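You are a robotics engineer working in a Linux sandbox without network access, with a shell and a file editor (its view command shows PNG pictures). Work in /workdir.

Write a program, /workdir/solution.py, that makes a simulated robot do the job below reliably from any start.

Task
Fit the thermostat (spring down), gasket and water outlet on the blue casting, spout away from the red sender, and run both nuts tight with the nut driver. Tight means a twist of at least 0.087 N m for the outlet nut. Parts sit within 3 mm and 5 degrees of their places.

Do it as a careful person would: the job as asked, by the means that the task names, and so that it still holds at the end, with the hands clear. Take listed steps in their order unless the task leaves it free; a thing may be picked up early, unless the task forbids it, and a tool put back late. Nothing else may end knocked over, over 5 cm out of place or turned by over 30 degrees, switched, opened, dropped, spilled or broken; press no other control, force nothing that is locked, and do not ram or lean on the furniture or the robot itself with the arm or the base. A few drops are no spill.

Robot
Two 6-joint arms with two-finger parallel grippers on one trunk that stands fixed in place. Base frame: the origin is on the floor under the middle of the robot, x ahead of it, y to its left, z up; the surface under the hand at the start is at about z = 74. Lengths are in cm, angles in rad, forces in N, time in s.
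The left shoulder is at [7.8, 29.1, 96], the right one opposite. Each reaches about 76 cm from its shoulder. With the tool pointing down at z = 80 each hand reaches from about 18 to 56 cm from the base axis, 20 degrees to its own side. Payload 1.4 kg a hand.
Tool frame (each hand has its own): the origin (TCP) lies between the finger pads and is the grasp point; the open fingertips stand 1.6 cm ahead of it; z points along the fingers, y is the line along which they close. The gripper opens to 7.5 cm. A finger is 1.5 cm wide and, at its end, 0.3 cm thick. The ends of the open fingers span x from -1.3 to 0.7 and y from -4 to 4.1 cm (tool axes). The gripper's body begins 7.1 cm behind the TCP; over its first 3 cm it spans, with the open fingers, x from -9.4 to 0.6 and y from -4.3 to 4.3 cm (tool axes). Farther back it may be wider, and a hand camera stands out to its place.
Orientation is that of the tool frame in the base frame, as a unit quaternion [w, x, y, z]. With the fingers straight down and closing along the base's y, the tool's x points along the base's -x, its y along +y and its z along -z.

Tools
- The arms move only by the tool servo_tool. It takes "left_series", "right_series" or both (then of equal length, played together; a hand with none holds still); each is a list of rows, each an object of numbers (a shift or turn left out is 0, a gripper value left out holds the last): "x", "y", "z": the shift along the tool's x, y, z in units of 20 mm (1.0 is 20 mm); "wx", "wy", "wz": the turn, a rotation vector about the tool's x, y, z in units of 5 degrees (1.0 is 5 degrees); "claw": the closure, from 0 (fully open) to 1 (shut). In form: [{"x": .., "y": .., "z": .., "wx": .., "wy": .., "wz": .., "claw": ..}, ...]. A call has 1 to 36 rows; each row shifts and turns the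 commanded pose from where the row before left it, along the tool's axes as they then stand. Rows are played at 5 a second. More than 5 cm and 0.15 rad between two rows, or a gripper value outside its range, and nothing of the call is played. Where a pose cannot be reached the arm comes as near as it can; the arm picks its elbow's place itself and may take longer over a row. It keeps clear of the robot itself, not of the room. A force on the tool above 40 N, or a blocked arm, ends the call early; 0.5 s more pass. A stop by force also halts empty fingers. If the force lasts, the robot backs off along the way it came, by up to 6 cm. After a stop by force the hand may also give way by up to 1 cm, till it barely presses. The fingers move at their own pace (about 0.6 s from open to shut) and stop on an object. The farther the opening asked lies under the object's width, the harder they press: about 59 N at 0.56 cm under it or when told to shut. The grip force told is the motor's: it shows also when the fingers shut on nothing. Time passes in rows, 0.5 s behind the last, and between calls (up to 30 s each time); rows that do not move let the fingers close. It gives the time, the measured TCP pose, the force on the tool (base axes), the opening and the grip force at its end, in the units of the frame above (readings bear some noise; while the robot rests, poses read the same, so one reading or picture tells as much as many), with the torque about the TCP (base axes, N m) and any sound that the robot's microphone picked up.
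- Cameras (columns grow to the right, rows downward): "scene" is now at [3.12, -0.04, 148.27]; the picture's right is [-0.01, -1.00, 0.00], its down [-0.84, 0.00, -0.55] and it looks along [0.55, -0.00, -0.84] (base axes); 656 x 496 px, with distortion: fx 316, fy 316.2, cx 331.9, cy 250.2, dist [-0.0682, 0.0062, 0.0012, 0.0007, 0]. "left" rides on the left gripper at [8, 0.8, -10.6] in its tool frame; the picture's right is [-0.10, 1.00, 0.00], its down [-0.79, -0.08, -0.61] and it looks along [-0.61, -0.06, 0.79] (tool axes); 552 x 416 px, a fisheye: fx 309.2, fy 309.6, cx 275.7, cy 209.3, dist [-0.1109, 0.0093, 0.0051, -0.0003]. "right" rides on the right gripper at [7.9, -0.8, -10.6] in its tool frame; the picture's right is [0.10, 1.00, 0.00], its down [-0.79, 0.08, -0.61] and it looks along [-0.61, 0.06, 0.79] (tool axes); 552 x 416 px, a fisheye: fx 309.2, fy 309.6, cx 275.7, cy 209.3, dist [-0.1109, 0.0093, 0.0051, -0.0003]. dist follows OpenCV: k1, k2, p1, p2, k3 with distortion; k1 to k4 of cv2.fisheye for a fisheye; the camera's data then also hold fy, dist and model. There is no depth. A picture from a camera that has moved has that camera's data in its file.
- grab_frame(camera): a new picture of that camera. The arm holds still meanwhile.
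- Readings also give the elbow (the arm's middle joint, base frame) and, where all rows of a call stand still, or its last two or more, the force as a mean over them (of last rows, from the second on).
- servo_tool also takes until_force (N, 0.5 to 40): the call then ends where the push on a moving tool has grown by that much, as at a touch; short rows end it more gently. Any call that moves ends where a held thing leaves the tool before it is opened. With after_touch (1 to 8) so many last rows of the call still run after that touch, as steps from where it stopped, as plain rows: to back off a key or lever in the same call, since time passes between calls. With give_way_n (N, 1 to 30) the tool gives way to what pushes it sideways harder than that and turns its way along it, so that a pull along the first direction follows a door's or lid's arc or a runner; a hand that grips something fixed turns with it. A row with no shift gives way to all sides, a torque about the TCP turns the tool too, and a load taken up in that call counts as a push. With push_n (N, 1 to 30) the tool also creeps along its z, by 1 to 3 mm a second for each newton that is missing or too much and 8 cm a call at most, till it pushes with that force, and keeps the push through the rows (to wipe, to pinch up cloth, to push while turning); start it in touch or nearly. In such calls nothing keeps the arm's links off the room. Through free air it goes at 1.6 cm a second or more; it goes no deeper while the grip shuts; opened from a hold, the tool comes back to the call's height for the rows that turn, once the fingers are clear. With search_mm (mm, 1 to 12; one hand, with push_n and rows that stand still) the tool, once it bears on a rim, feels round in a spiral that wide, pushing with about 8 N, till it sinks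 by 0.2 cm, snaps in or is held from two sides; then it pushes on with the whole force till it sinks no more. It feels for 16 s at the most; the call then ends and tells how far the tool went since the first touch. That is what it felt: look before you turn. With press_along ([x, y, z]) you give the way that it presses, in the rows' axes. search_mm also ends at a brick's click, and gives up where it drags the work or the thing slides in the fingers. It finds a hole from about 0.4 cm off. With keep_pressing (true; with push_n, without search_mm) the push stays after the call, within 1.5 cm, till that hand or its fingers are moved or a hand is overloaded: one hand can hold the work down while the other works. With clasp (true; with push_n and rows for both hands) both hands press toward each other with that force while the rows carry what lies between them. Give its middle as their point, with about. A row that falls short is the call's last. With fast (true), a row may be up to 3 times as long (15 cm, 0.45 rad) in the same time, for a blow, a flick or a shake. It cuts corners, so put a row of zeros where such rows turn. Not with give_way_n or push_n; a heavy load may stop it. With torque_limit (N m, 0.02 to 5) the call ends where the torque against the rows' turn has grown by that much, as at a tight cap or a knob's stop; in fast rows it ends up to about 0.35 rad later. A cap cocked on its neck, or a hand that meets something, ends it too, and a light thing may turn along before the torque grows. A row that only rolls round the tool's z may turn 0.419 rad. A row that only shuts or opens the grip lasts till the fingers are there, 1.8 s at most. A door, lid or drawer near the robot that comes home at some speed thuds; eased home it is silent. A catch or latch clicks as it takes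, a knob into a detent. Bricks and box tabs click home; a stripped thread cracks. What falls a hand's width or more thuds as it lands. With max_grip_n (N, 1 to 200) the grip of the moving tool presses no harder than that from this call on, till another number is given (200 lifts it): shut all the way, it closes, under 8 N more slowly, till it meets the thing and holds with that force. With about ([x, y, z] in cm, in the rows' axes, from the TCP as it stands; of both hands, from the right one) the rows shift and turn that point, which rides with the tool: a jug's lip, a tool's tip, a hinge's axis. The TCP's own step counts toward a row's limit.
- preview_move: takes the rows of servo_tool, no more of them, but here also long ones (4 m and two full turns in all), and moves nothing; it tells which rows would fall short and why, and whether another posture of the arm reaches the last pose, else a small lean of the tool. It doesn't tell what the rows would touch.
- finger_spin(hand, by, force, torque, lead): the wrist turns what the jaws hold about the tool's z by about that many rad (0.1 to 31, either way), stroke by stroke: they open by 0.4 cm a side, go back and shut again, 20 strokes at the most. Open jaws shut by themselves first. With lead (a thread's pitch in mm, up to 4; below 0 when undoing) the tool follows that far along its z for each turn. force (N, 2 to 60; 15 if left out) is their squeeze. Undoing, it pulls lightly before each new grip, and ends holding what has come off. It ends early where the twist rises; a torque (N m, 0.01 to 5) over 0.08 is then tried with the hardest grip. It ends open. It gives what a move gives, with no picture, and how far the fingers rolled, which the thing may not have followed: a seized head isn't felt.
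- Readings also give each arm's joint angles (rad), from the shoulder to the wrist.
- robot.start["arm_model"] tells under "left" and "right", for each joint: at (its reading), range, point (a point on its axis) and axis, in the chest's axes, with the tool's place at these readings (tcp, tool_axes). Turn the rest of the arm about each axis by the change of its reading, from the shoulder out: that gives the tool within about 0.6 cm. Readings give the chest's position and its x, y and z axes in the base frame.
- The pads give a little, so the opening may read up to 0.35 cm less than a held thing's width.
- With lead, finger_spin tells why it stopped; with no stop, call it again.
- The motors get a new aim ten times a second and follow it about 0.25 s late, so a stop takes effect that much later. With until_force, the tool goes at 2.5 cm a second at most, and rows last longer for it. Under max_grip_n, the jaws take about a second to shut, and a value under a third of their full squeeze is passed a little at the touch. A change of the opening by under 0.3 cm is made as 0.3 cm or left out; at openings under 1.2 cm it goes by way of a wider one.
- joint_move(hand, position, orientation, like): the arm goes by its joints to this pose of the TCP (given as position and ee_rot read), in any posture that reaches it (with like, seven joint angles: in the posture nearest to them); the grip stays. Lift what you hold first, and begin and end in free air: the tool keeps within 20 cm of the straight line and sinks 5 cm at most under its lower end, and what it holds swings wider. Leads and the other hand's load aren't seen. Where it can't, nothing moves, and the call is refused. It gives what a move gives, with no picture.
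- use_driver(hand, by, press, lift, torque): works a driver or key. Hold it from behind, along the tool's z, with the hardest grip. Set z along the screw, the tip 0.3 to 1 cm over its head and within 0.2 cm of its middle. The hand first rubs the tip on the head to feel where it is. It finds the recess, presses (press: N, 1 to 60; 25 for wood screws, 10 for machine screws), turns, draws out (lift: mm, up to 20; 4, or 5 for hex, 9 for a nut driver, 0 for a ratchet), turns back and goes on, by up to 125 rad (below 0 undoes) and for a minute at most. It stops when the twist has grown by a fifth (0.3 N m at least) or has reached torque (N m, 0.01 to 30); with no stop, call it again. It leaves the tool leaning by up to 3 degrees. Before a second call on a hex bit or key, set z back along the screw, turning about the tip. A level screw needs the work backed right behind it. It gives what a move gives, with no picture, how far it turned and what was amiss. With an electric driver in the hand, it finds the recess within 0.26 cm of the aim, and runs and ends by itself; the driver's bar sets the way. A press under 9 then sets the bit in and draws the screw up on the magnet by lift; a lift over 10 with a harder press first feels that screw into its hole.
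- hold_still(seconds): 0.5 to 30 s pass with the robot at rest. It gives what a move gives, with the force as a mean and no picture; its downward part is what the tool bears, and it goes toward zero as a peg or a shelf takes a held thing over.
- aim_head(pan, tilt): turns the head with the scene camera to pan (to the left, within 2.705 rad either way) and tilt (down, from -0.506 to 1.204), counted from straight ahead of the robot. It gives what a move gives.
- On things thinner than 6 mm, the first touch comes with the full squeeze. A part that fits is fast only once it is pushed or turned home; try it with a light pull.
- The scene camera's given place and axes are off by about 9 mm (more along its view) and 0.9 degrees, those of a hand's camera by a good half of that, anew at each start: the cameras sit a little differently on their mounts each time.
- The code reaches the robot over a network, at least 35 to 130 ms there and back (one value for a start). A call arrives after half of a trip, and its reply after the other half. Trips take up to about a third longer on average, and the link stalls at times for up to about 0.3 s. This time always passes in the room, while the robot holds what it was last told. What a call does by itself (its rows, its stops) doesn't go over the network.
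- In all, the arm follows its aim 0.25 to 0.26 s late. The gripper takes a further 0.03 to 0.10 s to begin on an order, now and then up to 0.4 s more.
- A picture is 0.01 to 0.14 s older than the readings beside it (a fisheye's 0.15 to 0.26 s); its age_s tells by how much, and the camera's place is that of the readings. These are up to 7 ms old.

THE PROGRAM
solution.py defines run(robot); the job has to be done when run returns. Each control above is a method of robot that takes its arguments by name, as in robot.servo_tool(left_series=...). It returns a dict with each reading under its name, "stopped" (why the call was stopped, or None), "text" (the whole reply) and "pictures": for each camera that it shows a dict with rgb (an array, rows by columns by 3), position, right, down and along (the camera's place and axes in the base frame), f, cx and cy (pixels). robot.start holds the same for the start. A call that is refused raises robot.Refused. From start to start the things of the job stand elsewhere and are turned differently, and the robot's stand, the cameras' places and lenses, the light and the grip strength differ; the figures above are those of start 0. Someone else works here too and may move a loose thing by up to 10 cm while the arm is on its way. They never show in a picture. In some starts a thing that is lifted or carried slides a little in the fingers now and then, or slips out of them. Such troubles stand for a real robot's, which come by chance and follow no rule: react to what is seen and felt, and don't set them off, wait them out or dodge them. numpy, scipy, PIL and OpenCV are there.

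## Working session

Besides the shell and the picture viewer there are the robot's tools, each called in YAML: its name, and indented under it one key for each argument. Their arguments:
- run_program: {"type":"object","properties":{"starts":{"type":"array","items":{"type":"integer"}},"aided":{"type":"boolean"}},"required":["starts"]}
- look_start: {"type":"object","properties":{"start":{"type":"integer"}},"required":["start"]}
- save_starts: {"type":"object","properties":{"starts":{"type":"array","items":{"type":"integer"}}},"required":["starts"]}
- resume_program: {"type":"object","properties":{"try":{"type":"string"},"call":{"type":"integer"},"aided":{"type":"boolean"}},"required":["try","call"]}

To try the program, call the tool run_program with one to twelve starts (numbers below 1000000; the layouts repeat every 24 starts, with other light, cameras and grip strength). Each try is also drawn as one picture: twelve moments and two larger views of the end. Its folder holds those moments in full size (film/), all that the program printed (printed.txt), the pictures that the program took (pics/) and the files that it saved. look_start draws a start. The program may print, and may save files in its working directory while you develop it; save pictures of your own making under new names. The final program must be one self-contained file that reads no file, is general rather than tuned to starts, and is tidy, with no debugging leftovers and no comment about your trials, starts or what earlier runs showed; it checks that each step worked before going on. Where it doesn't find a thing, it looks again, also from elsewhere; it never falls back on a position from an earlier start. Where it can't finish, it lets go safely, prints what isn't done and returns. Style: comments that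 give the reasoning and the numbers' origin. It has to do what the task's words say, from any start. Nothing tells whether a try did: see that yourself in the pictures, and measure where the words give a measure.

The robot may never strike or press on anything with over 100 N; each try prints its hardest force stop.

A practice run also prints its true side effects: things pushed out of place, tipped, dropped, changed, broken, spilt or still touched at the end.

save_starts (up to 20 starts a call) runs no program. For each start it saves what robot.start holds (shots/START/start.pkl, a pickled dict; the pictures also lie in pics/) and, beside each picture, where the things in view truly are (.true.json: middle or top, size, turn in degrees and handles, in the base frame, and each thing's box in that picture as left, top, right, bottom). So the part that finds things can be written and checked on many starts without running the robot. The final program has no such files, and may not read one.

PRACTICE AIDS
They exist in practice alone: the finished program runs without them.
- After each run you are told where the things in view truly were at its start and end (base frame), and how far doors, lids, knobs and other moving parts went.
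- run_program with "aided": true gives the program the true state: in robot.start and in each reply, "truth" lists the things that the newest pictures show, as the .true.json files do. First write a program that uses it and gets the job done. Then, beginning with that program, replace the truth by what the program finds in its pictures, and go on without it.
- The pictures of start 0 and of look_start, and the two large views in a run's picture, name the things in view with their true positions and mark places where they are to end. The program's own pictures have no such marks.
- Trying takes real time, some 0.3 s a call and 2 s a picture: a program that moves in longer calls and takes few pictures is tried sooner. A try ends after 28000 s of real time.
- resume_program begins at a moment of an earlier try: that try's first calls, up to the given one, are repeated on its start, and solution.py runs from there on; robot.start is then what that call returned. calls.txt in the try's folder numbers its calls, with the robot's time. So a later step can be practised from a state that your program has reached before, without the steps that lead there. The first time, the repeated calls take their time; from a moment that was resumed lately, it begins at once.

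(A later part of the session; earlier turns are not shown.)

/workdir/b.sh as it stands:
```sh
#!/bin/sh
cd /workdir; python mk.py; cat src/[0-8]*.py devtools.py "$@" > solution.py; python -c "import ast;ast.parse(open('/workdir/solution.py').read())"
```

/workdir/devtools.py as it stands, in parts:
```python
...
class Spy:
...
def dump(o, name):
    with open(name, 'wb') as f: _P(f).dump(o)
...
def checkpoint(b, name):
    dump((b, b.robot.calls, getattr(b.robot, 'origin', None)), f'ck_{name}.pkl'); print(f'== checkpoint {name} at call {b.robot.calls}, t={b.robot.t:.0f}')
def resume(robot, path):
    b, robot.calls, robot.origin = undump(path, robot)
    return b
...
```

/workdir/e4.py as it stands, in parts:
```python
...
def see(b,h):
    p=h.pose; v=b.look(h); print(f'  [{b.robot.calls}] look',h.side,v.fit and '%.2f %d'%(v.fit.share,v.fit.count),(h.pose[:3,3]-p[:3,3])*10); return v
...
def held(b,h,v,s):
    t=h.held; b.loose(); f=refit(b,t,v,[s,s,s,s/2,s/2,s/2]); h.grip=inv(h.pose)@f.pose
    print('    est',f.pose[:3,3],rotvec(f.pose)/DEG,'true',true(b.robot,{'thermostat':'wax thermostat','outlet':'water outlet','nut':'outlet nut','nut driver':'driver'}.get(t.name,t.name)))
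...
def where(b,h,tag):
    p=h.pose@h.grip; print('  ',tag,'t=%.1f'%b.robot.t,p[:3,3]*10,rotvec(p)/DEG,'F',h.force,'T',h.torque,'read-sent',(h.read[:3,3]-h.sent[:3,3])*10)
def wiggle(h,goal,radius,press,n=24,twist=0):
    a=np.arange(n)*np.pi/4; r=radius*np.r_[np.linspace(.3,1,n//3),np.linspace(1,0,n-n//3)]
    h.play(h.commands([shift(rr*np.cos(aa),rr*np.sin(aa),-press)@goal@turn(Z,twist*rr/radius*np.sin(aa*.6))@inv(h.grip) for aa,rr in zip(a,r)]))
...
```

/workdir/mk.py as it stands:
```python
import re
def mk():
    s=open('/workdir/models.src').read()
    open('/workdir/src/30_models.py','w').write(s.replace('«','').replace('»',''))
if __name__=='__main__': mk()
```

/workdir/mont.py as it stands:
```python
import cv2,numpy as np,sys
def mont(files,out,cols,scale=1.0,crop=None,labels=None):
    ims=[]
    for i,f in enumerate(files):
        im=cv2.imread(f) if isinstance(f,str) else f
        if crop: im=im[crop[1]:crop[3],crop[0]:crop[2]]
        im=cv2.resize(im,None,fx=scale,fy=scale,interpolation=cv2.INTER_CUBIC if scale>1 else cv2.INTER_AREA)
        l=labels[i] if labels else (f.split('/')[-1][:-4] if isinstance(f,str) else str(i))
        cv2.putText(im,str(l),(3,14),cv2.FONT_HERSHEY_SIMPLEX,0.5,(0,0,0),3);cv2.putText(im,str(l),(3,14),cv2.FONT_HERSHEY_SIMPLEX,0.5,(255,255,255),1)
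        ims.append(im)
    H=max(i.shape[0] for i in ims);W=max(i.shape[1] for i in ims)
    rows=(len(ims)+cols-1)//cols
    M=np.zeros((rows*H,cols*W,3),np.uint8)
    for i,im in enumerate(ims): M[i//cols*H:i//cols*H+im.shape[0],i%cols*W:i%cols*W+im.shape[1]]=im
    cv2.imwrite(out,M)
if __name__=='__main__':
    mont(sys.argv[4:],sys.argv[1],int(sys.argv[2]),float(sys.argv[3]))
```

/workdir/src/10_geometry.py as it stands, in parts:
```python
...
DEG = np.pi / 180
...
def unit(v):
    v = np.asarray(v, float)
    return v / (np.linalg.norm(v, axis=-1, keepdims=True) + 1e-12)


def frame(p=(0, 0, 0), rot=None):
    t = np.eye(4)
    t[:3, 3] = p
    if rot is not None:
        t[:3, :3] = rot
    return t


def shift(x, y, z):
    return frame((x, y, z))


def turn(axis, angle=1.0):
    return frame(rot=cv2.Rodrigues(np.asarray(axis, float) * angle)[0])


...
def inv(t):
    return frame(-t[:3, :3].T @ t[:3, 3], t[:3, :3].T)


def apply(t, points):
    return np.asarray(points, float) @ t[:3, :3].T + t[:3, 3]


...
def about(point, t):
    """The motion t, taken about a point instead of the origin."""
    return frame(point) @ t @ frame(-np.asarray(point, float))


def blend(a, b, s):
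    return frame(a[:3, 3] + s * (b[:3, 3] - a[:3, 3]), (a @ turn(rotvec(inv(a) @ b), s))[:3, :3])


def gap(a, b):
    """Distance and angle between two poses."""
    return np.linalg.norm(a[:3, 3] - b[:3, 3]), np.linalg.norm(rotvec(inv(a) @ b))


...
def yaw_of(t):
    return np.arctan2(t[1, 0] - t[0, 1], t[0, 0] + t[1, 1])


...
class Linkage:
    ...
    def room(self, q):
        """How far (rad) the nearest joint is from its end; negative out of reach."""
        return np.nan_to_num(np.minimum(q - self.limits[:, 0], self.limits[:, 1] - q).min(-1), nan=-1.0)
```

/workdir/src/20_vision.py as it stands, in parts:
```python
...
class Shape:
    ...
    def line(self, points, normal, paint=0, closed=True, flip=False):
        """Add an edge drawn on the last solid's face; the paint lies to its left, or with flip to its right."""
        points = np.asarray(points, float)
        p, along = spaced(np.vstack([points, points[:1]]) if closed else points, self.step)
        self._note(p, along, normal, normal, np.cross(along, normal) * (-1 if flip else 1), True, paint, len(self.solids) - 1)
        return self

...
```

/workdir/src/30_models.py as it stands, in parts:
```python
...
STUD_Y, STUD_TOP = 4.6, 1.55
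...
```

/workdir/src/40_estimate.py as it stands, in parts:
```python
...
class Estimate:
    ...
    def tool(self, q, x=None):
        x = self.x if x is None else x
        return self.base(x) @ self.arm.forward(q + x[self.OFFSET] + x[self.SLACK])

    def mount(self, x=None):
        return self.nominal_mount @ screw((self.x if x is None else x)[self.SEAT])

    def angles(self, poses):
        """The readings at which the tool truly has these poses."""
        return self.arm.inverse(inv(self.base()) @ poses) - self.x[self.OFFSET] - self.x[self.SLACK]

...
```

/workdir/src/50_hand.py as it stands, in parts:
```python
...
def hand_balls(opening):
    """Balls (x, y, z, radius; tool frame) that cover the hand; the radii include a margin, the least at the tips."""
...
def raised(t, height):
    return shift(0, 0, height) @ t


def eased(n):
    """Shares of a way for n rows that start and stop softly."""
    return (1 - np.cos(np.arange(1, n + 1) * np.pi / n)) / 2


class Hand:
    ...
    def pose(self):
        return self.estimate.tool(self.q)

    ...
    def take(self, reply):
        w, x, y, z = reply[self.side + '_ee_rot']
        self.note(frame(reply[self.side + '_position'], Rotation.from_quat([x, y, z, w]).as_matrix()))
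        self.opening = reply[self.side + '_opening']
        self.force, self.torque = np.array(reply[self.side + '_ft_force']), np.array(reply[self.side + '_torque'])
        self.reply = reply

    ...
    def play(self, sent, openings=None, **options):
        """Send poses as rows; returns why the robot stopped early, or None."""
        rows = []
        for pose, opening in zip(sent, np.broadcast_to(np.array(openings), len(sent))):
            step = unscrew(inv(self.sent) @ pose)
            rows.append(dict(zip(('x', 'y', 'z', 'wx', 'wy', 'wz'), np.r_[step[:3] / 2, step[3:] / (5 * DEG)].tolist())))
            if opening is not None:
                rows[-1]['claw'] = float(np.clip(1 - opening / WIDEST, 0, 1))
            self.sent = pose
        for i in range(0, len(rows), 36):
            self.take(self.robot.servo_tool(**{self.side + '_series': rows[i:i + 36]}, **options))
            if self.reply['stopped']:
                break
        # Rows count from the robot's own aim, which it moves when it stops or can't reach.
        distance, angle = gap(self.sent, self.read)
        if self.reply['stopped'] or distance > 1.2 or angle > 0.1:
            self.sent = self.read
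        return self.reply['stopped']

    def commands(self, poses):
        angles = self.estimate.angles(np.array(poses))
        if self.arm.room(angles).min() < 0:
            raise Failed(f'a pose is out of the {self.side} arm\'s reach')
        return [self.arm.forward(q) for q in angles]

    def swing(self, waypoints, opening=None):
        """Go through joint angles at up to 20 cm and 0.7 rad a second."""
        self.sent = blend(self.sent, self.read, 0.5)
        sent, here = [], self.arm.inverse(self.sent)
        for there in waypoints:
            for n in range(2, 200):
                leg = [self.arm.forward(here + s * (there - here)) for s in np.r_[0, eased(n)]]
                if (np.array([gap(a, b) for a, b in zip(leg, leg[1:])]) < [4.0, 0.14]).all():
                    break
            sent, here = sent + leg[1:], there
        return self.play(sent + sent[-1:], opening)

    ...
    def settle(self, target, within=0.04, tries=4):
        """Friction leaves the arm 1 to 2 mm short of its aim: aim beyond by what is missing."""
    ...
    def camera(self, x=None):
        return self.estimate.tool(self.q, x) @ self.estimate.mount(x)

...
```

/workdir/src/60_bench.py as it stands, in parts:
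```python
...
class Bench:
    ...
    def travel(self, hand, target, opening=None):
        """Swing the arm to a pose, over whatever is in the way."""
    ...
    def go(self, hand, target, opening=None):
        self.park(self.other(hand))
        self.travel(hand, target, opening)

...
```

View /workdir/v/a.png

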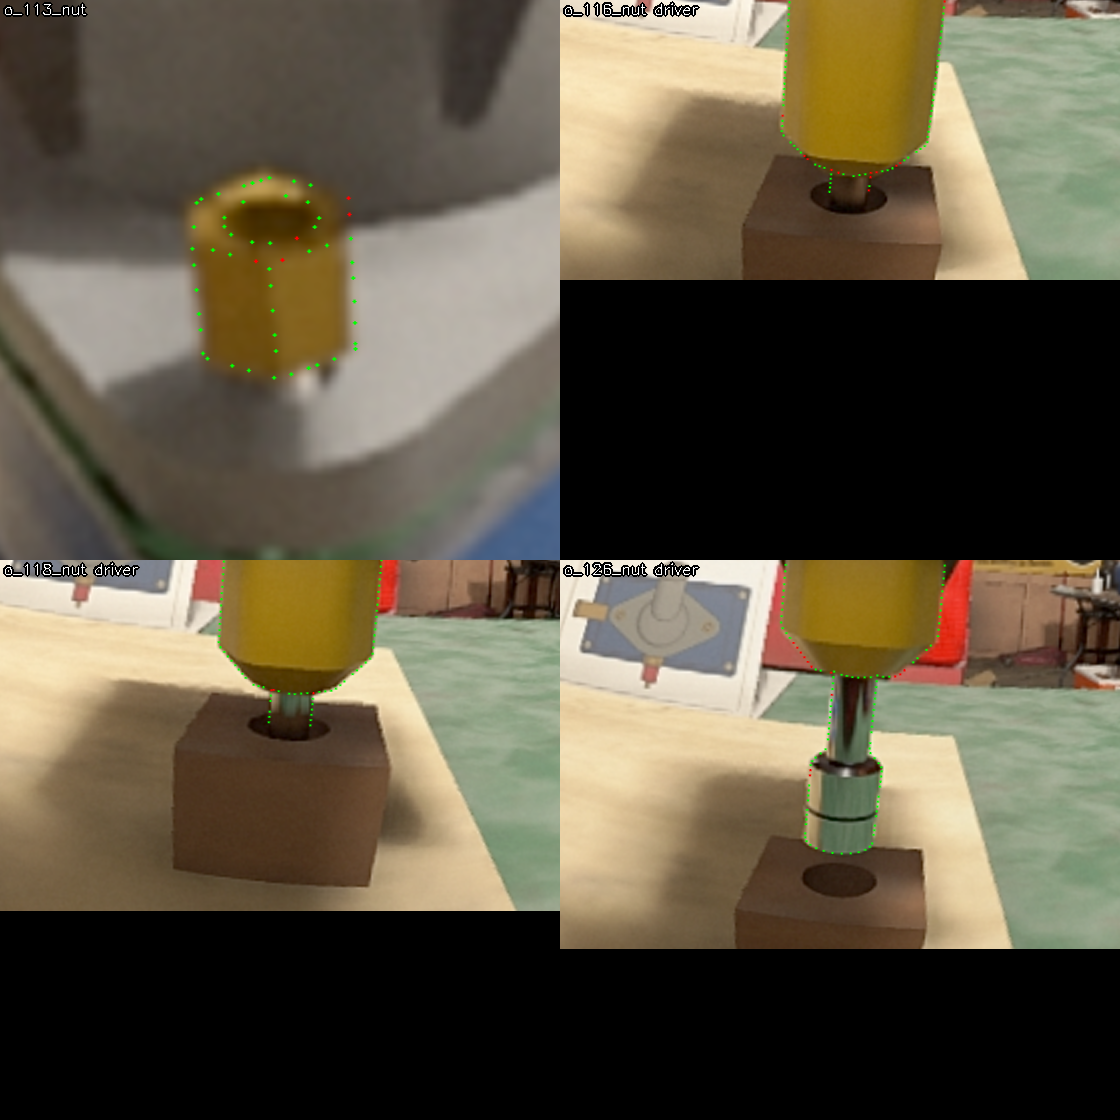

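```bash
cd /workdir && cat > x.py <<'EOF'
def nuts(robot): return [((np.array(k['centre'])-robot.origin).round(1).tolist(),k['yaw'],k['tilt'],k['foot_top_z'][0]) for k in robot.truth if 'nut' in k['name'] and abs(k['centre'][1]-6.6)<2]
def run(robot):
    robot=Spy(robot); b=resume(robot,'/workdir/runs/013_start2/ck_driver.pkl'); h=b.hands[1]; t=h.held; nut=b.nuts[0]
    # headings with flats aligned
    stud=np.array([0,STUD_Y,0]); 
    cands=[shift(0,STUD_Y,0)@turn(Z,yaw_of(nut.pose)+k*60*DEG) for k in range(6)]
    for c in cands: 
        T=raised(c,2.3)@inv(h.grip); print(np.arctan2(T[1,2],T[0,2])/DEG,h.arm.room(h.estimate.angles(T)))
    def head(c): T=c@inv(h.grip); return np.arctan2(T[1,2],T[0,2])/DEG
    goal=min(cands,key=lambda c:abs(head(c)-65)); H0=head(goal)
    b.go(h,raised(goal,5)@inv(h.grip)); held(b,h,see(b,h),.05)
    h.line(raised(goal,2.9)@inv(h.grip),3); held(b,h,see(b,h),.03)
    h.settle(raised(goal,2.7)@inv(h.grip),tries=2); where(b,h,'over')
    h.line(raised(goal,1.7)@inv(h.grip),2); where(b,h,'down'); held(b,h,see(b,h),.03); print(nuts(robot))
    wiggle(h,raised(goal,2.3),.35,.9,twist=8*DEG); where(b,h,'wiggled'); held(b,h,see(b,h),.03); print(nuts(robot))
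    h.line(raised(goal,.5)@inv(h.grip),2); where(b,h,'down'); held(b,h,see(b,h),.03); print(nuts(robot))
    b.goal=goal
    checkpoint(b,'engaged')
    base=goal@inv(h.grip)
    def P(a,dz): return shift(0,0,dz)@about(stud,turn(Z,a*DEG))@base
    def arc(a0,a1,z0,z1,**k):
        n=int(abs(a1-a0)/5)+2; h.play(h.commands([P(a0+(a1-a0)*s,z0+(z1-z0)*s) for s in np.r_[eased(n),1]]),**k)
    arc(0,-60,.5,.5); where(b,h,'cw'); held(b,h,see(b,h),.03); print(nuts(robot))
EOF
./b.sh e4.py x.py
```

```text
(no output)
```

resume_program:
  try: "013_start2"
  call: 126
  aided: true

```text
start 2: the program ran to its end; ended at 234 s after 14 calls; force stops 0; side effects: th driver is still touched; picture: runs/014_start2/film.png
truly, at the start (base frame, cm): brass wax thermostat middle [35.2, -0.1, 75.8], turned 169.0 degrees; outlet gasket middle [56.0, 24.0, 76.4], turned -90.0 degrees; water outlet middle [59.9, -16.4, 79.2], turned -99.0 degrees; outlet nut middle [37.6, 5.0, 74.4], turned 54.0 degrees; outlet nut middle [40.8, -15.0, 75.9], turned 28.0 degrees; stubby nut driver middle [46.0, -27.0, 80.4], turned -90.0 degrees; water jacket casting middle [48.7, 3.0, 79.0], turned -90.0 degrees; thermostat parts board middle [54.5, 2.0, 76.2], turned -90.0 degrees
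truly, at the end (base frame, cm): outlet gasket middle [49.6, 2.0, 81.1], turned -90.0 degrees; water outlet middle [50.8, 2.0, 84.9], turned -90.0 degrees; outlet nut middle [49.5, 6.6, 82.9], turned -120.0 degrees; outlet nut middle [40.8, -15.0, 75.9], turned 28.0 degrees; stubby nut driver middle [50.8, 6.3, 86.8], turned -56.0 degrees; water jacket casting middle [48.7, 3.0, 79.0], turned -90.0 degrees; thermostat parts board middle [54.5, 2.0, 76.2], turned -90.0 degrees; thermostat leaflet middle [81.0, 2.0, 87.3], turned -90.0 degrees
34.7213508486681 1.0551248664162816
94.7213508486681 0.4639621111353254
154.7213508486681 -1.0
-145.2786491513319 -1.0
-85.27864915133192 -1.0
-25.278649151331887 -0.10645721880501724
  [128] look right 0.84 344 [-2.68 -0.21 -1.16]
    nut driver 0.76 154 [ 0.01  0.14 -0.1 ] [ 0.03 -0.16 -0.04] sd [0.36 0.12 0.09]
    est [-0.06  4.14  4.82] [ 0.02  1.28 95.01] true [(array([0.2, 4.3, 9.7]), 3.0, 2)]
  [130] look right 0.64 249 [-1.32  1.03  0.19]
    nut driver 0.73 141 [ 0.04 -0.22 -0.03] [-0.23  0.23 -0.15] sd [0.28 0.11 0.09]
    est [0.04 4.43 3.  ] [-0.52  0.22 95.79] true [(array([0.2, 4.4, 8. ]), 4.0, 1)]
   over t=220.1 [ 0.89 46.97 28.99] [ 0.07 -0.39 96.41] F [1.6 1.5 1.5] T [-0.03  0.   -0.02] read-sent [ 1.56 -1.77  2.69]
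   down t=221.7 [-0.12 45.05 21.65] [ 0.07  0.19 96.04] F [-5.7 -2.8  0.6] T [-0.09  0.02 -0.03] read-sent [ 0.04 -0.78  4.6 ]
  [134] look right 0.58 248 [-1.74  0.33  1.02]
    nut driver 0.71 133 [ 0.02 -0.09  0.  ] [-0.03 -0.05 -0.17] sd [0.28 0.13 0.09]
    est [-0.16  4.56  2.27] [ 0.13 -0.05 96.29] true [(array([0. , 4.4, 7.2]), 4.0, 1)]
[([0.0, 4.6, 1.9], -50.0, 0, 82.4), ([0.0, 4.4, 7.2], 4.0, 1, 83.3)]
   wiggled t=227.5 [ 0.82 51.05 22.11] [ 1.22 -1.34 96.41] F [8.6 2.  4.1] T [-0.13  0.11  0.04] read-sent [0.83 3.35 8.16]
  [136] look right 0.55 243 [ 1.13 -1.85  0.15]
    nut driver 0.66 124 [ 0.02  0.08 -0.06] [ 0.11  0.04 -0.16] sd [0.28 0.15 0.1 ]
    est [0.24 4.94 2.22] [ 1.   -1.7  96.34] true [(array([0.3, 4.6, 7.2]), 4.0, 1)]
[([0.0, 4.6, 1.9], -51.0, 0, 82.4), ([0.3, 4.6, 7.2], 4.0, 1, 83.3)]
   down t=229.5 [ 2.81 51.01 20.25] [ 1.4  -1.73 96.18] F [ 3.9 -1.6 10.6] T [-0.44  0.13 -0.05] read-sent [0. 0. 0.]
  [138] look right 0.53 241 [-0.47 -1.22  1.85]
    nut driver 0.67 122 [0.05 0.   0.04] [-0.1   0.03 -0.08] sd [0.28 0.15 0.1 ]
    est [0.25 5.   2.21] [ 1.32 -2.   96.1 ] true [(array([0.4, 4.6, 7.2]), 4.0, 2)]
[([0.0, 4.6, 1.9], -51.0, 0, 82.4), ([0.4, 4.6, 7.2], 4.0, 2, 83.3)]
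== checkpoint engaged at call 138, t=230
   cw t=233.6 [15.16 48.43  8.9 ] [-0.65 -3.57 35.48] F [5.1 3.1 4. ] T [ 0.   -0.01  0.04] read-sent [0. 0. 0.]
  [140] look right 0.69 600 [ 2.26 -3.38 -0.32]
    nut driver 0.56 123 [-0.08  0.02  0.37] [ 0.19 -0.56  0.01] sd [0.27 0.16 0.11]
    est [1.75 4.47 0.9 ] [-0.57 -4.15 35.51] true [(array([1.3, 4.3, 5.8]), -56.0, 4)]
[([0.0, 4.6, 1.9], -120.0, 0, 82.4), ([1.3, 4.3, 5.8], -56.0, 4, 81.8)]
```

```bash
cd /workdir; cat runs/014*/printed.txt | cut -c1-400 | tail -72; cd runs/014*; python ../../mont.py ../../v/a.png 3 .8 o_*.png
```

```text
34.7213508486681 1.0551248664162816
94.7213508486681 0.4639621111353254
154.7213508486681 -1.0
-145.2786491513319 -1.0
-85.27864915133192 -1.0
-25.278649151331887 -0.10645721880501724
  [128] look right 0.84 344 [-2.68 -0.21 -1.16]
    nut driver 0.76 154 [ 0.01  0.14 -0.1 ] [ 0.03 -0.16 -0.04] sd [0.36 0.12 0.09]
    est [-0.06  4.14  4.82] [ 0.02  1.28 95.01] true [(array([0.2, 4.3, 9.7]), 3.0, 2)]
  [130] look right 0.64 249 [-1.32  1.03  0.19]
    nut driver 0.73 141 [ 0.04 -0.22 -0.03] [-0.23  0.23 -0.15] sd [0.28 0.11 0.09]
    est [0.04 4.43 3.  ] [-0.52  0.22 95.79] true [(array([0.2, 4.4, 8. ]), 4.0, 1)]
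   over t=220.1 [ 0.89 46.97 28.99] [ 0.07 -0.39 96.41] F [1.6 1.5 1.5] T [-0.03  0.   -0.02] read-sent [ 1.56 -1.77  2.69]
   down t=221.7 [-0.12 45.05 21.65] [ 0.07  0.19 96.04] F [-5.7 -2.8  0.6] T [-0.09  0.02 -0.03] read-sent [ 0.04 -0.78  4.6 ]
  [134] look right 0.58 248 [-1.74  0.33  1.02]
    nut driver 0.71 133 [ 0.02 -0.09  0.  ] [-0.03 -0.05 -0.17] sd [0.28 0.13 0.09]
    est [-0.16  4.56  2.27] [ 0.13 -0.05 96.29] true [(array([0. , 4.4, 7.2]), 4.0, 1)]
[([0.0, 4.6, 1.9], -50.0, 0, 82.4), ([0.0, 4.4, 7.2], 4.0, 1, 83.3)]
   wiggled t=227.5 [ 0.82 51.05 22.11] [ 1.22 -1.34 96.41] F [8.6 2.  4.1] T [-0.13  0.11  0.04] read-sent [0.83 3.35 8.16]
  [136] look right 0.55 243 [ 1.13 -1.85  0.15]
    nut driver 0.66 124 [ 0.02  0.08 -0.06] [ 0.11  0.04 -0.16] sd [0.28 0.15 0.1 ]
    est [0.24 4.94 2.22] [ 1.   -1.7  96.34] true [(array([0.3, 4.6, 7.2]), 4.0, 1)]
[([0.0, 4.6, 1.9], -51.0, 0, 82.4), ([0.3, 4.6, 7.2], 4.0, 1, 83.3)]
   down t=229.5 [ 2.81 51.01 20.25] [ 1.4  -1.73 96.18] F [ 3.9 -1.6 10.6] T [-0.44  0.13 -0.05] read-sent [0. 0. 0.]
  [138] look right 0.53 241 [-0.47 -1.22  1.85]
    nut driver 0.67 122 [0.05 0.   0.04] [-0.1   0.03 -0.08] sd [0.28 0.15 0.1 ]
    est [0.25 5.   2.21] [ 1.32 -2.   96.1 ] true [(array([0.4, 4.6, 7.2]), 4.0, 2)]
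[([0.0, 4.6, 1.9], -51.0, 0, 82.4), ([0.4, 4.6, 7.2], 4.0, 2, 83.3)]
== checkpoint engaged at call 138, t=230
   cw t=233.6 [15.16 48.43  8.9 ] [-0.65 -3.57 35.48] F [5.1 3.1 4. ] T [ 0.   -0.01  0.04] read-sent [0. 0. 0.]
  [140] look right 0.69 600 [ 2.26 -3.38 -0.32]
    nut driver 0.56 123 [-0.08  0.02  0.37] [ 0.19 -0.56  0.01] sd [0.27 0.16 0.11]
    est [1.75 4.47 0.9 ] [-0.57 -4.15 35.51] true [(array([1.3, 4.3, 5.8]), -56.0, 4)]
[([0.0, 4.6, 1.9], -120.0, 0, 82.4), ([1.3, 4.3, 5.8], -56.0, 4, 81.8)]
```

View /workdir/v/a.png

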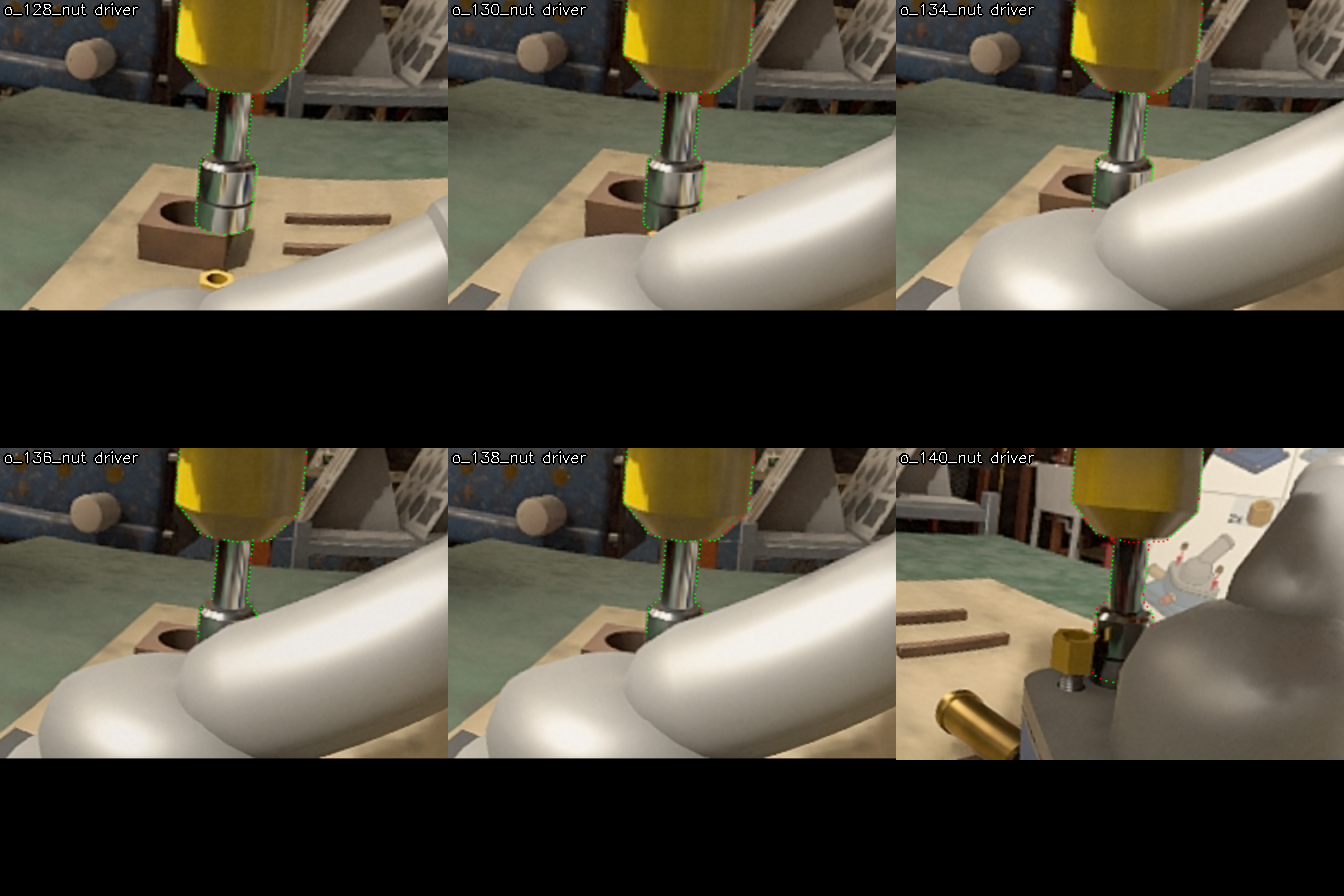

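```bash
cd /workdir && cat > x.py <<'EOF'
def run(robot):
    robot=Spy(robot); b=resume(robot,'/workdir/runs/013_start2/ck_driver.pkl'); L,R=b.hands
    rng=np.random.default_rng(0); best=None
    for k in range(60000):
        q=rng.uniform(L.arm.limits[:,0],L.arm.limits[:,1])*.6 if best is None or k%2 else best[1]+rng.normal(size=6)*.1
        T=L.estimate.tool(q)
        if L.arm.room(q)<.15 or T[2,3]<12 or not -25<T[0,3]<5 or abs(T[1,3])>25: continue
        C=T@L.estimate.mount(); d=T[:3,:3]@unit([-.15,0,1])
        z=d; x=unit(np.cross(z,rng.normal(size=3))); D=frame(C[:3,3]+7*d,np.c_[x,np.cross(z,x),z]); P=D@inv(R.grip)
        qr=R.estimate.angles(P)
        if R.arm.room(qr)<.15: continue
        A=hand_balls(7.5); B=hand_balls(2.7); pa,pb=apply(T,A[:,:3]),apply(P,B[:,:3])
        if min(pa[:,2].min(),pb[:,2].min())<12: continue
        c=(np.linalg.norm(pa[:,None]-pb[None],axis=2)-A[:,3,None]-B[None,:,3]).min()
        if best is None or c>best[0]: best=(c,q,qr,D)
    print(best)
    b.travel(R,R.estimate.tool(best[2])); 
    far=frame(-8*best[3][:3,2])@L.estimate.tool(best[1])
    L.swing([L.estimate.angles(far)] if L.arm.room(L.estimate.angles(far))>0 else [best[1]]); robot.grab_frame(camera='left')
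    L.swing([best[1]]); robot.grab_frame(camera='left')
    for a in (15,-15):
        R.line(best[3]@turn(X,a*DEG)@inv(R.grip)); robot.grab_frame(camera='left')
    dump((best,L.camera(),R.pose@R.grip),'mouth.pkl')
EOF
./b.sh e4.py x.py
```

```text
(no output)
```

resume_program:
  try: "013_start2"
  call: 126
  aided: true

```text
start 2: the program crashed; ended at 245 s after 7 calls; force stops 0; side effects: th driver is still touched; picture: runs/015_start2/film.png
truly, at the start (base frame, cm): brass wax thermostat middle [35.2, -0.1, 75.8], turned 169.0 degrees; outlet gasket middle [56.0, 24.0, 76.4], turned -90.0 degrees; water outlet middle [59.9, -16.4, 79.2], turned -99.0 degrees; outlet nut middle [37.6, 5.0, 74.4], turned 54.0 degrees; outlet nut middle [40.8, -15.0, 75.9], turned 28.0 degrees; stubby nut driver middle [46.0, -27.0, 80.4], turned -90.0 degrees; water jacket casting middle [48.7, 3.0, 79.0], turned -90.0 degrees; thermostat parts board middle [54.5, 2.0, 76.2], turned -90.0 degrees
truly, at the end (base frame, cm): water outlet middle [51.0, 1.9, 85.0], turned -90.0 degrees; outlet nut middle [49.5, 6.6, 82.9], turned -50.0 degrees; stubby nut driver middle [36.5, 12.7, 125.7], turned 174.0 degrees
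(np.float64(4.628164374720899), array([ 0.1 ,  0.  , -0.3 , -0.96, -1.13,  0.96]), array([ 0.63,  0.34, -0.52, -1.15,  0.71, -1.6 ]), array([[  0.73,   0.24,   0.64, -15.73],
       [  0.64,   0.1 ,  -0.76,  14.19],
       [ -0.25,   0.97,  -0.08,  46.97],
       [  0.  ,   0.  ,   0.  ,   1.  ]]))
Traceback (most recent call last):
  File "solution.py", line 1163, in run
    R.line(best[3]@turn(X,a*DEG)@inv(R.grip)); robot.grab_frame(camera='left')
    ~~~~~~^^^^^^^^^^^^^^^^^^^^^^^^^^^^^^^^^^^
  File "solution.py", line 815, in line
    start, end = self.sent, self.commands([target])[0]
                            ~~~~~~~~~~~~~^^^^^^^^^^
  File "solution.py", line 798, in commands
    raise Failed(f'a pose is out of the {self.side} arm\'s reach')
<run_path>.Failed: a pose is out of the right arm's reach
```

```bash
cd /workdir; cat runs/015*/printed.txt | cut -c1-400 | tail; cd runs/015*; ls pics; python ../../mont.py ../../v/a.png 2 1.2 $(ls pics/*left.png | tail -4)
```

```text
  File "solution.py", line 1163, in run
    R.line(best[3]@turn(X,a*DEG)@inv(R.grip)); robot.grab_frame(camera='left')
    ~~~~~~^^^^^^^^^^^^^^^^^^^^^^^^^^^^^^^^^^^
  File "solution.py", line 815, in line
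    start, end = self.sent, self.commands([target])[0]
                            ~~~~~~~~~~~~~^^^^^^^^^^
  File "solution.py", line 798, in commands
    raise Failed(f'a pose is out of the {self.side} arm\'s reach')
<run_path>.Failed: a pose is out of the right arm's reach
156_right.json
156_right.png
160_left.json
160_left.png
162_left.json
162_left.png
164_left.json
164_left.png
```

View /workdir/v/a.png

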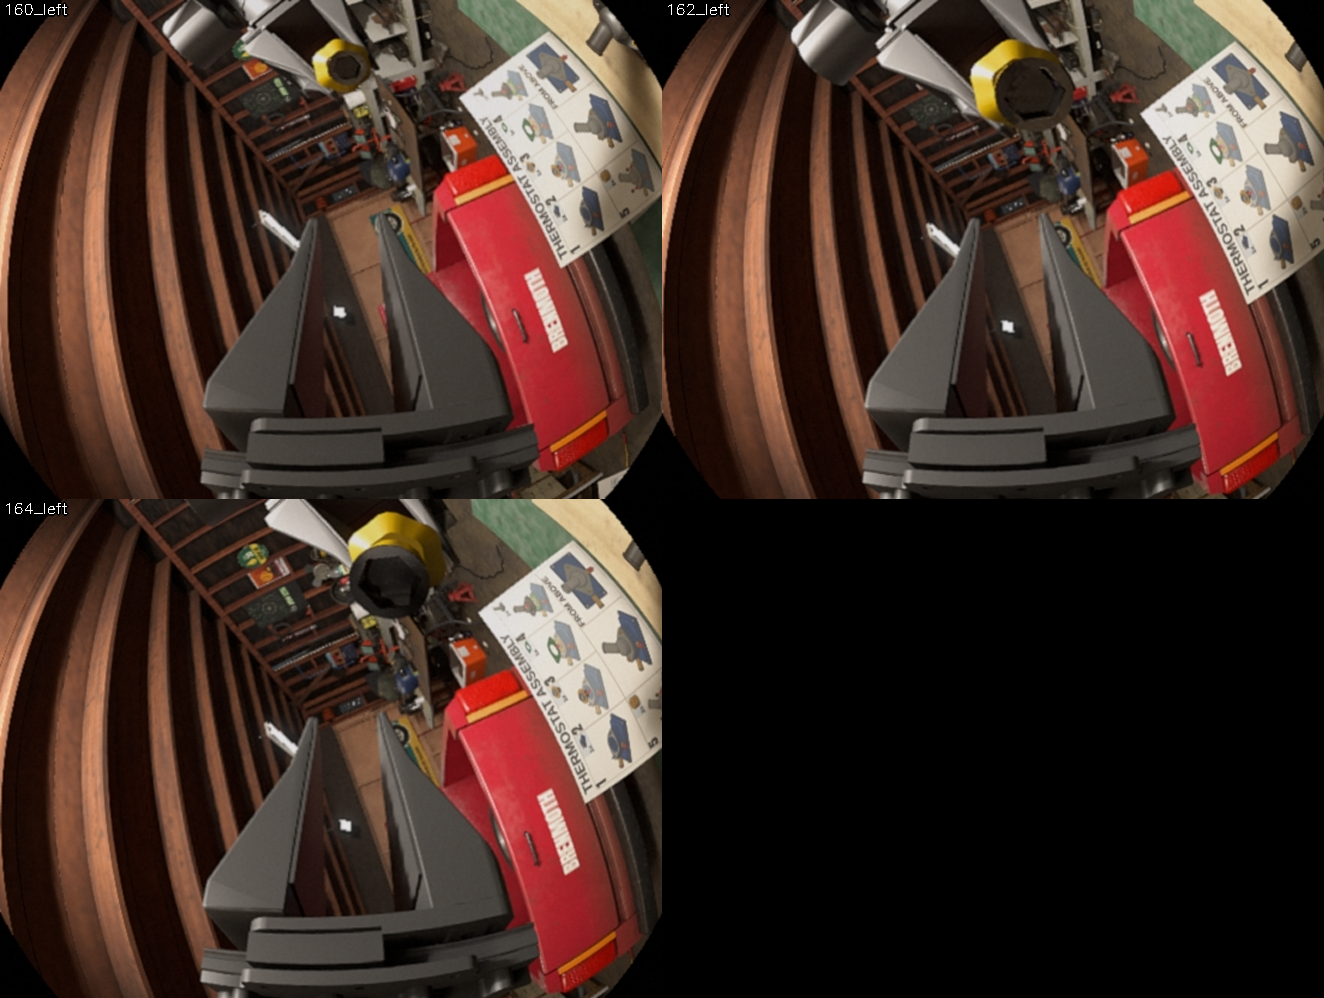

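```bash
cd /workdir && python -c "
import cv2,numpy as np
o=[]
for f,c in (('162',(307,73)),('164',(325,66))):
    im=cv2.imread('runs/015_start2/pics/%s_left.png'%f)[max(0,c[1]-62):c[1]+62,c[0]-62:c[0]+62].astype(float)
    im=cv2.resize((255*np.clip(im/110,0,1)**.7).astype(np.uint8),(744,744),interpolation=cv2.INTER_CUBIC); o.append(im)
cv2.imwrite('v/a.png',np.hstack(o))"
```

```text
(no output)
```

View /workdir/v/a.png

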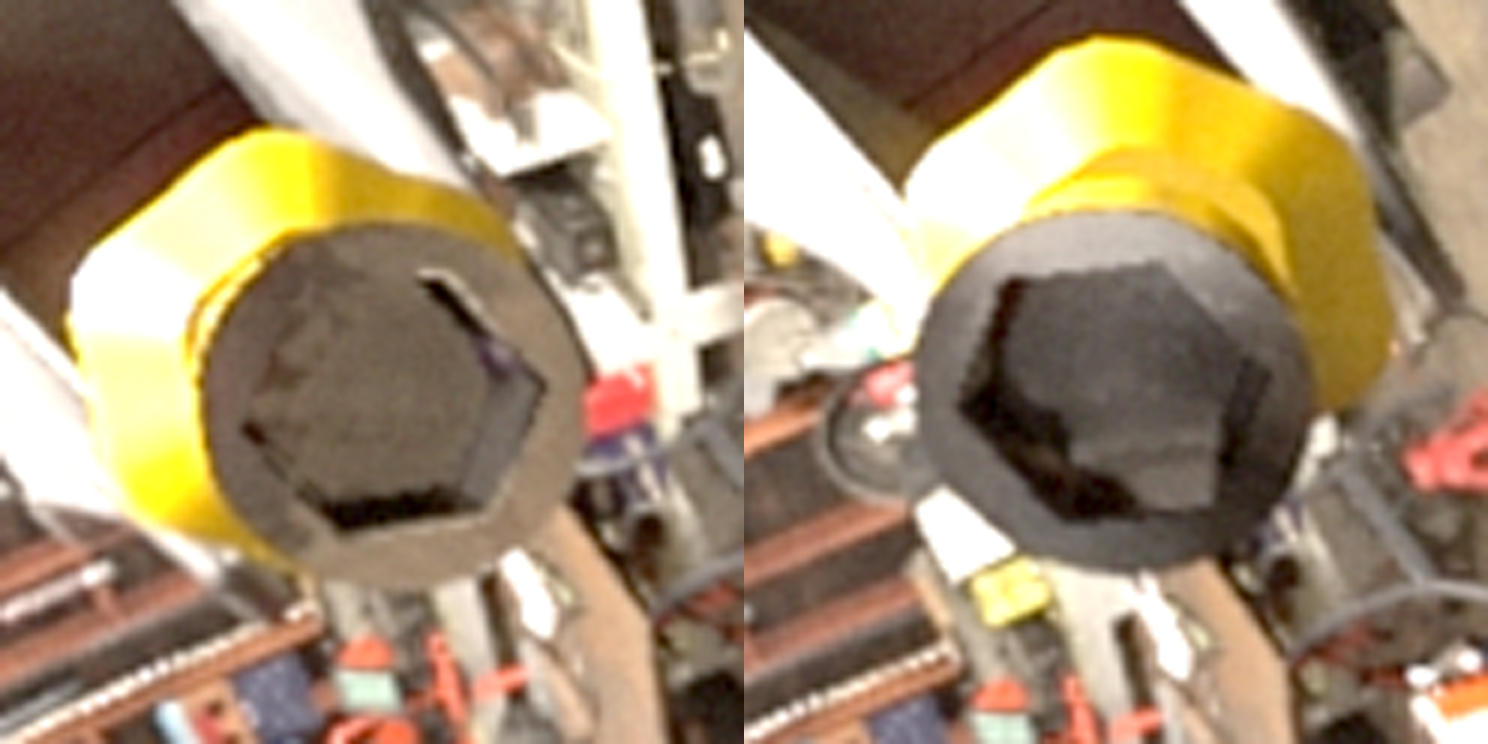

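```bash
cd /workdir && python - <<'EOF'
s=open('src/50_hand.py').read()
s=s.replace('''        distance, angle = gap(self.sent, self.read)
        if self.reply['stopped'] or distance > 1.2 or angle > 0.1:
            self.sent = self.read
''','''        if self.reply['stopped']:
            self.sent = self.read
''')
s=s.replace('''        self.sent = blend(self.sent, self.read, 0.5)
''','')
open('src/50_hand.py','w').write(s)
EOF
cat > x.py <<'EOF'
def nuts(robot): return [((np.array(k['centre'])-robot.origin).round(1).tolist(),k['yaw'],k['tilt'],k['foot_top_z'][0]) for k in robot.truth if 'nut' in k['name'] and abs(k['centre'][1]-6.6)<2]
def resync(h):
    r=h.reply; h.sent=h.read
    h.take(h.robot.joint_move(hand=h.side,position=list(r[h.side+'_position']),orientation=list(r[h.side+'_ee_rot']),like=list(r[h.side+'_joint angles'])))
    print('  resync',(h.read[:3,3]-h.sent[:3,3])*10,h.robot.t)
def run(robot):
    robot=Spy(robot); b=resume(robot,'/workdir/runs/013_start2/ck_driver.pkl'); h=b.hands[1]; t=h.held; nut=b.nuts[0]
    def head(c): T=c@inv(h.grip); return np.arctan2(T[1,2],T[0,2])
    TOP=2.32
    def aligned():
        yaw=(nuts(robot)[0][1]+90 if nuts(robot) else 40)*DEG
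        return min([shift(0,STUD_Y,TOP)@turn(Z,yaw+30*DEG+k*60*DEG) for k in range(6)],key=lambda c:abs(head(c)/DEG-30))
    def H(c): return c@inv(h.grip)
    def path(keys):
        P=[]; a=keys[0][0]
        for c,n in keys[1:]: P+=[blend(a,c,s) for s in np.arange(1,n+1)/n]; a=c
        h.play(h.commands([H(p) for p in P]))
    def tell(tag): where(b,h,tag); held(b,h,see(b,h),.03); print('   ==',tag,nuts(robot))
    goal=aligned(); print(head(goal)/DEG)
    b.go(h,H(raised(goal,2.5))); tell('hi')
    rng=np.random.default_rng(0)
    for k in range(4):
        goal=aligned(); u=-np.array([np.cos(head(goal)),np.sin(head(goal)),0]); v=np.cross(Z,u)
        def T(d,z,a): return frame(d*u+z*Z)@about(goal[:3,3],turn(v,a*DEG))@goal
        h.line(H(T(.3,.6,9)),3); tell('over')
        path([(T(.3,.6,9),0),(T(.3,-.6,9),5),(T(.3,-.6,9),1)]); where(b,h,'touch')
        path([(T(.3,-.6,9),0),(T(-.4,-.6,9),6),(T(-.4,-.6,9),1)]); tell('drag')
        path([(T(-.4,-.6,9),0),(T(-.35,-.7,-1),10),(T(0,-1.4,0),8),(T(0,-1.4,0),1)]); tell('in')
        h.line(H(raised(goal,.8)),3)
    for k in range(3):
        goal=aligned()
        h.line(H(raised(goal,.5)),3); tell('over'); h.settle(H(raised(goal,.3)),tries=2); where(b,h,'settled')
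        h.play([h.sent]*2,push_n=5,search_mm=3,press_along=(-h.pose[2,:3]).tolist()); tell('search'); print(h.reply['text'][:200], h.reply['text'].split('head pan')[1])
        h.sent=h.read; h.line(H(raised(goal,1.8)),3); resync(h)
EOF
./b.sh e4.py x.py
```

```text
(no output)
```

resume_program:
  try: "013_start2"
  call: 126
  aided: true

```text
start 2: the program ran to its end; ended at 344 s after 58 calls; force stops 0; side effects: th driver is still touched; picture: runs/016_start2/film.png
truly, at the start (base frame, cm): brass wax thermostat middle [35.2, -0.1, 75.8], turned 169.0 degrees; outlet gasket middle [56.0, 24.0, 76.4], turned -90.0 degrees; water outlet middle [59.9, -16.4, 79.2], turned -99.0 degrees; outlet nut middle [37.6, 5.0, 74.4], turned 54.0 degrees; outlet nut middle [40.8, -15.0, 75.9], turned 28.0 degrees; stubby nut driver middle [46.0, -27.0, 80.4], turned -90.0 degrees; water jacket casting middle [48.7, 3.0, 79.0], turned -90.0 degrees; thermostat parts board middle [54.5, 2.0, 76.2], turned -90.0 degrees
truly, at the end (base frame, cm): outlet gasket middle [49.6, 2.0, 81.1], turned -90.0 degrees; water outlet middle [50.9, 2.0, 84.9], turned -90.0 degrees; outlet nut middle [49.6, 6.6, 82.9], turned -52.0 degrees; stubby nut driver middle [48.4, 5.3, 88.1], turned -83.0 degrees; water jacket casting middle [48.7, 3.0, 79.0], turned -90.0 degrees; thermostat parts board middle [54.5, 2.0, 76.2], turned -90.0 degrees; thermostat leaflet middle [81.0, 2.0, 87.3], turned -90.0 degrees
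 292.6
   over t=294.2 [-3.45 44.9  25.84] [-0.25  0.62  9.38] F [-4.1 -4.9 -0.7] T [0.03 0.   0.05] read-sent [-2.67 -0.75 -2.28]
  [170] look right 0.78 510 [-0.79 -1.99 -1.3 ]
    nut driver 0.73 152 [-0.09 -0.02 -0.08] [-0.05  0.11  0.16] sd [0.27 0.11 0.11]
    est [-0.45  4.27  2.45] [-0.43  0.89  9.41] true [(array([-0.3,  4.3,  7.4]), -82.0, 4)]
   == over [([0.1, 4.6, 1.9], -51.0, 0, 82.4), ([-0.3, 4.3, 7.4], -82.0, 4, 83.4)]
   settled t=296.6 [-0.13 45.98 26.5 ] [-0.11  0.03  8.75] F [ 0.2 -0.7  0.9] T [-0.05  0.08  0.02] read-sent [-3.   -0.44 -1.55]
   search t=314.8 [11.13 50.92 21.75] [ 3.48 -4.4   7.31] F [-3.1 -4.4  3.8] T [ 0.12 -0.09  0.08] read-sent [ 3.3  -0.54 -6.95]
  [174] look right 0.82 450 [-0.94  1.33  2.01]
    nut driver 0.69 154 [-0.01  0.02  0.04] [ 0.05  0.11 -0.01] sd [0.26 0.11 0.1 ]
    est [1.04 5.26 2.38] [ 3.78 -4.51  7.5 ] true [(array([0.7, 4.9, 7.3]), -84.0, 4)]
   == search [([0.1, 4.6, 1.9], -52.0, 0, 82.4), ([0.7, 4.9, 7.3], -84.0, 4, 83.2)]
time_s: 314.8
left_position: [24.91, 41.93, 97.97]
left_ee_rot: [0.0, -0.247, 0.969, -0.004]
left_ft_force: [0.4, 0.0, 0.2]
left_mean force: [0.04, 0.01, 0.06]
left_torque: [0.01, -0.02, -0.04]
left_o , tilt: [0.002, 1.0]
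  resync [-0.2  0.  -0.1] 318.0
   over t=319.6 [-3.36 43.77 26.69] [-0.67  0.76  8.55] F [-2.6 -1.8  0. ] T [0.   0.07 0.07] read-sent [-2.46 -1.36 -1.45]
  [178] look right 0.80 509 [-0.54 -1.92 -1.12]
    nut driver 0.72 153 [-0.05 -0.17 -0.08] [-0.16  0.07  0.02] sd [0.27 0.11 0.12]
    est [-0.41  4.15  2.55] [-1.01  0.94  8.5 ] true [(array([-0.3,  4.2,  7.5]), -83.0, 4)]
   == over [([0.1, 4.6, 1.9], -52.0, 0, 82.4), ([-0.3, 4.2, 7.5], -83.0, 4, 83.4)]
   settled t=322.4 [ 0.31 46.26 26.06] [-0.04  0.07  7.97] F [-2.6 -3.7 -0.3] T [-0.02  0.1   0.06] read-sent [-2.26 -0.5  -1.32]
   search t=340.4 [10.   50.67 21.6 ] [ 3.97 -4.25  6.24] F [-0.1  0.1  5.6] T [0.06 0.01 0.11] read-sent [ 2.64 -1.5  -6.42]
  [182] look right 0.83 443 [-0.69  1.14  2.18]
    nut driver 0.70 154 [-0.05  0.07  0.1 ] [ 0.05 -0.06  0.06] sd [0.26 0.11 0.1 ]
    est [0.94 5.22 2.39] [ 4.27 -4.44  6.52] true [(array([0.6, 4.8, 7.3]), -85.0, 4)]
   == search [([0.1, 4.6, 1.9], -52.0, 0, 82.4), ([0.6, 4.8, 7.3], -85.0, 4, 83.2)]
time_s: 340.4
left_position: [24.9, 41.93, 97.97]
left_ee_rot: [0.0, -0.247, 0.969, -0.004]
left_ft_force: [0.2, 0.0, 0.3]
left_mean force: [0.05, 0.02, -0.06]
left_torque: [-0.03, -0.01, -0.03]
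left_ , tilt: [0.002, 1.0]
  resync [ 0.  -0.2  0.1] 343.7
```

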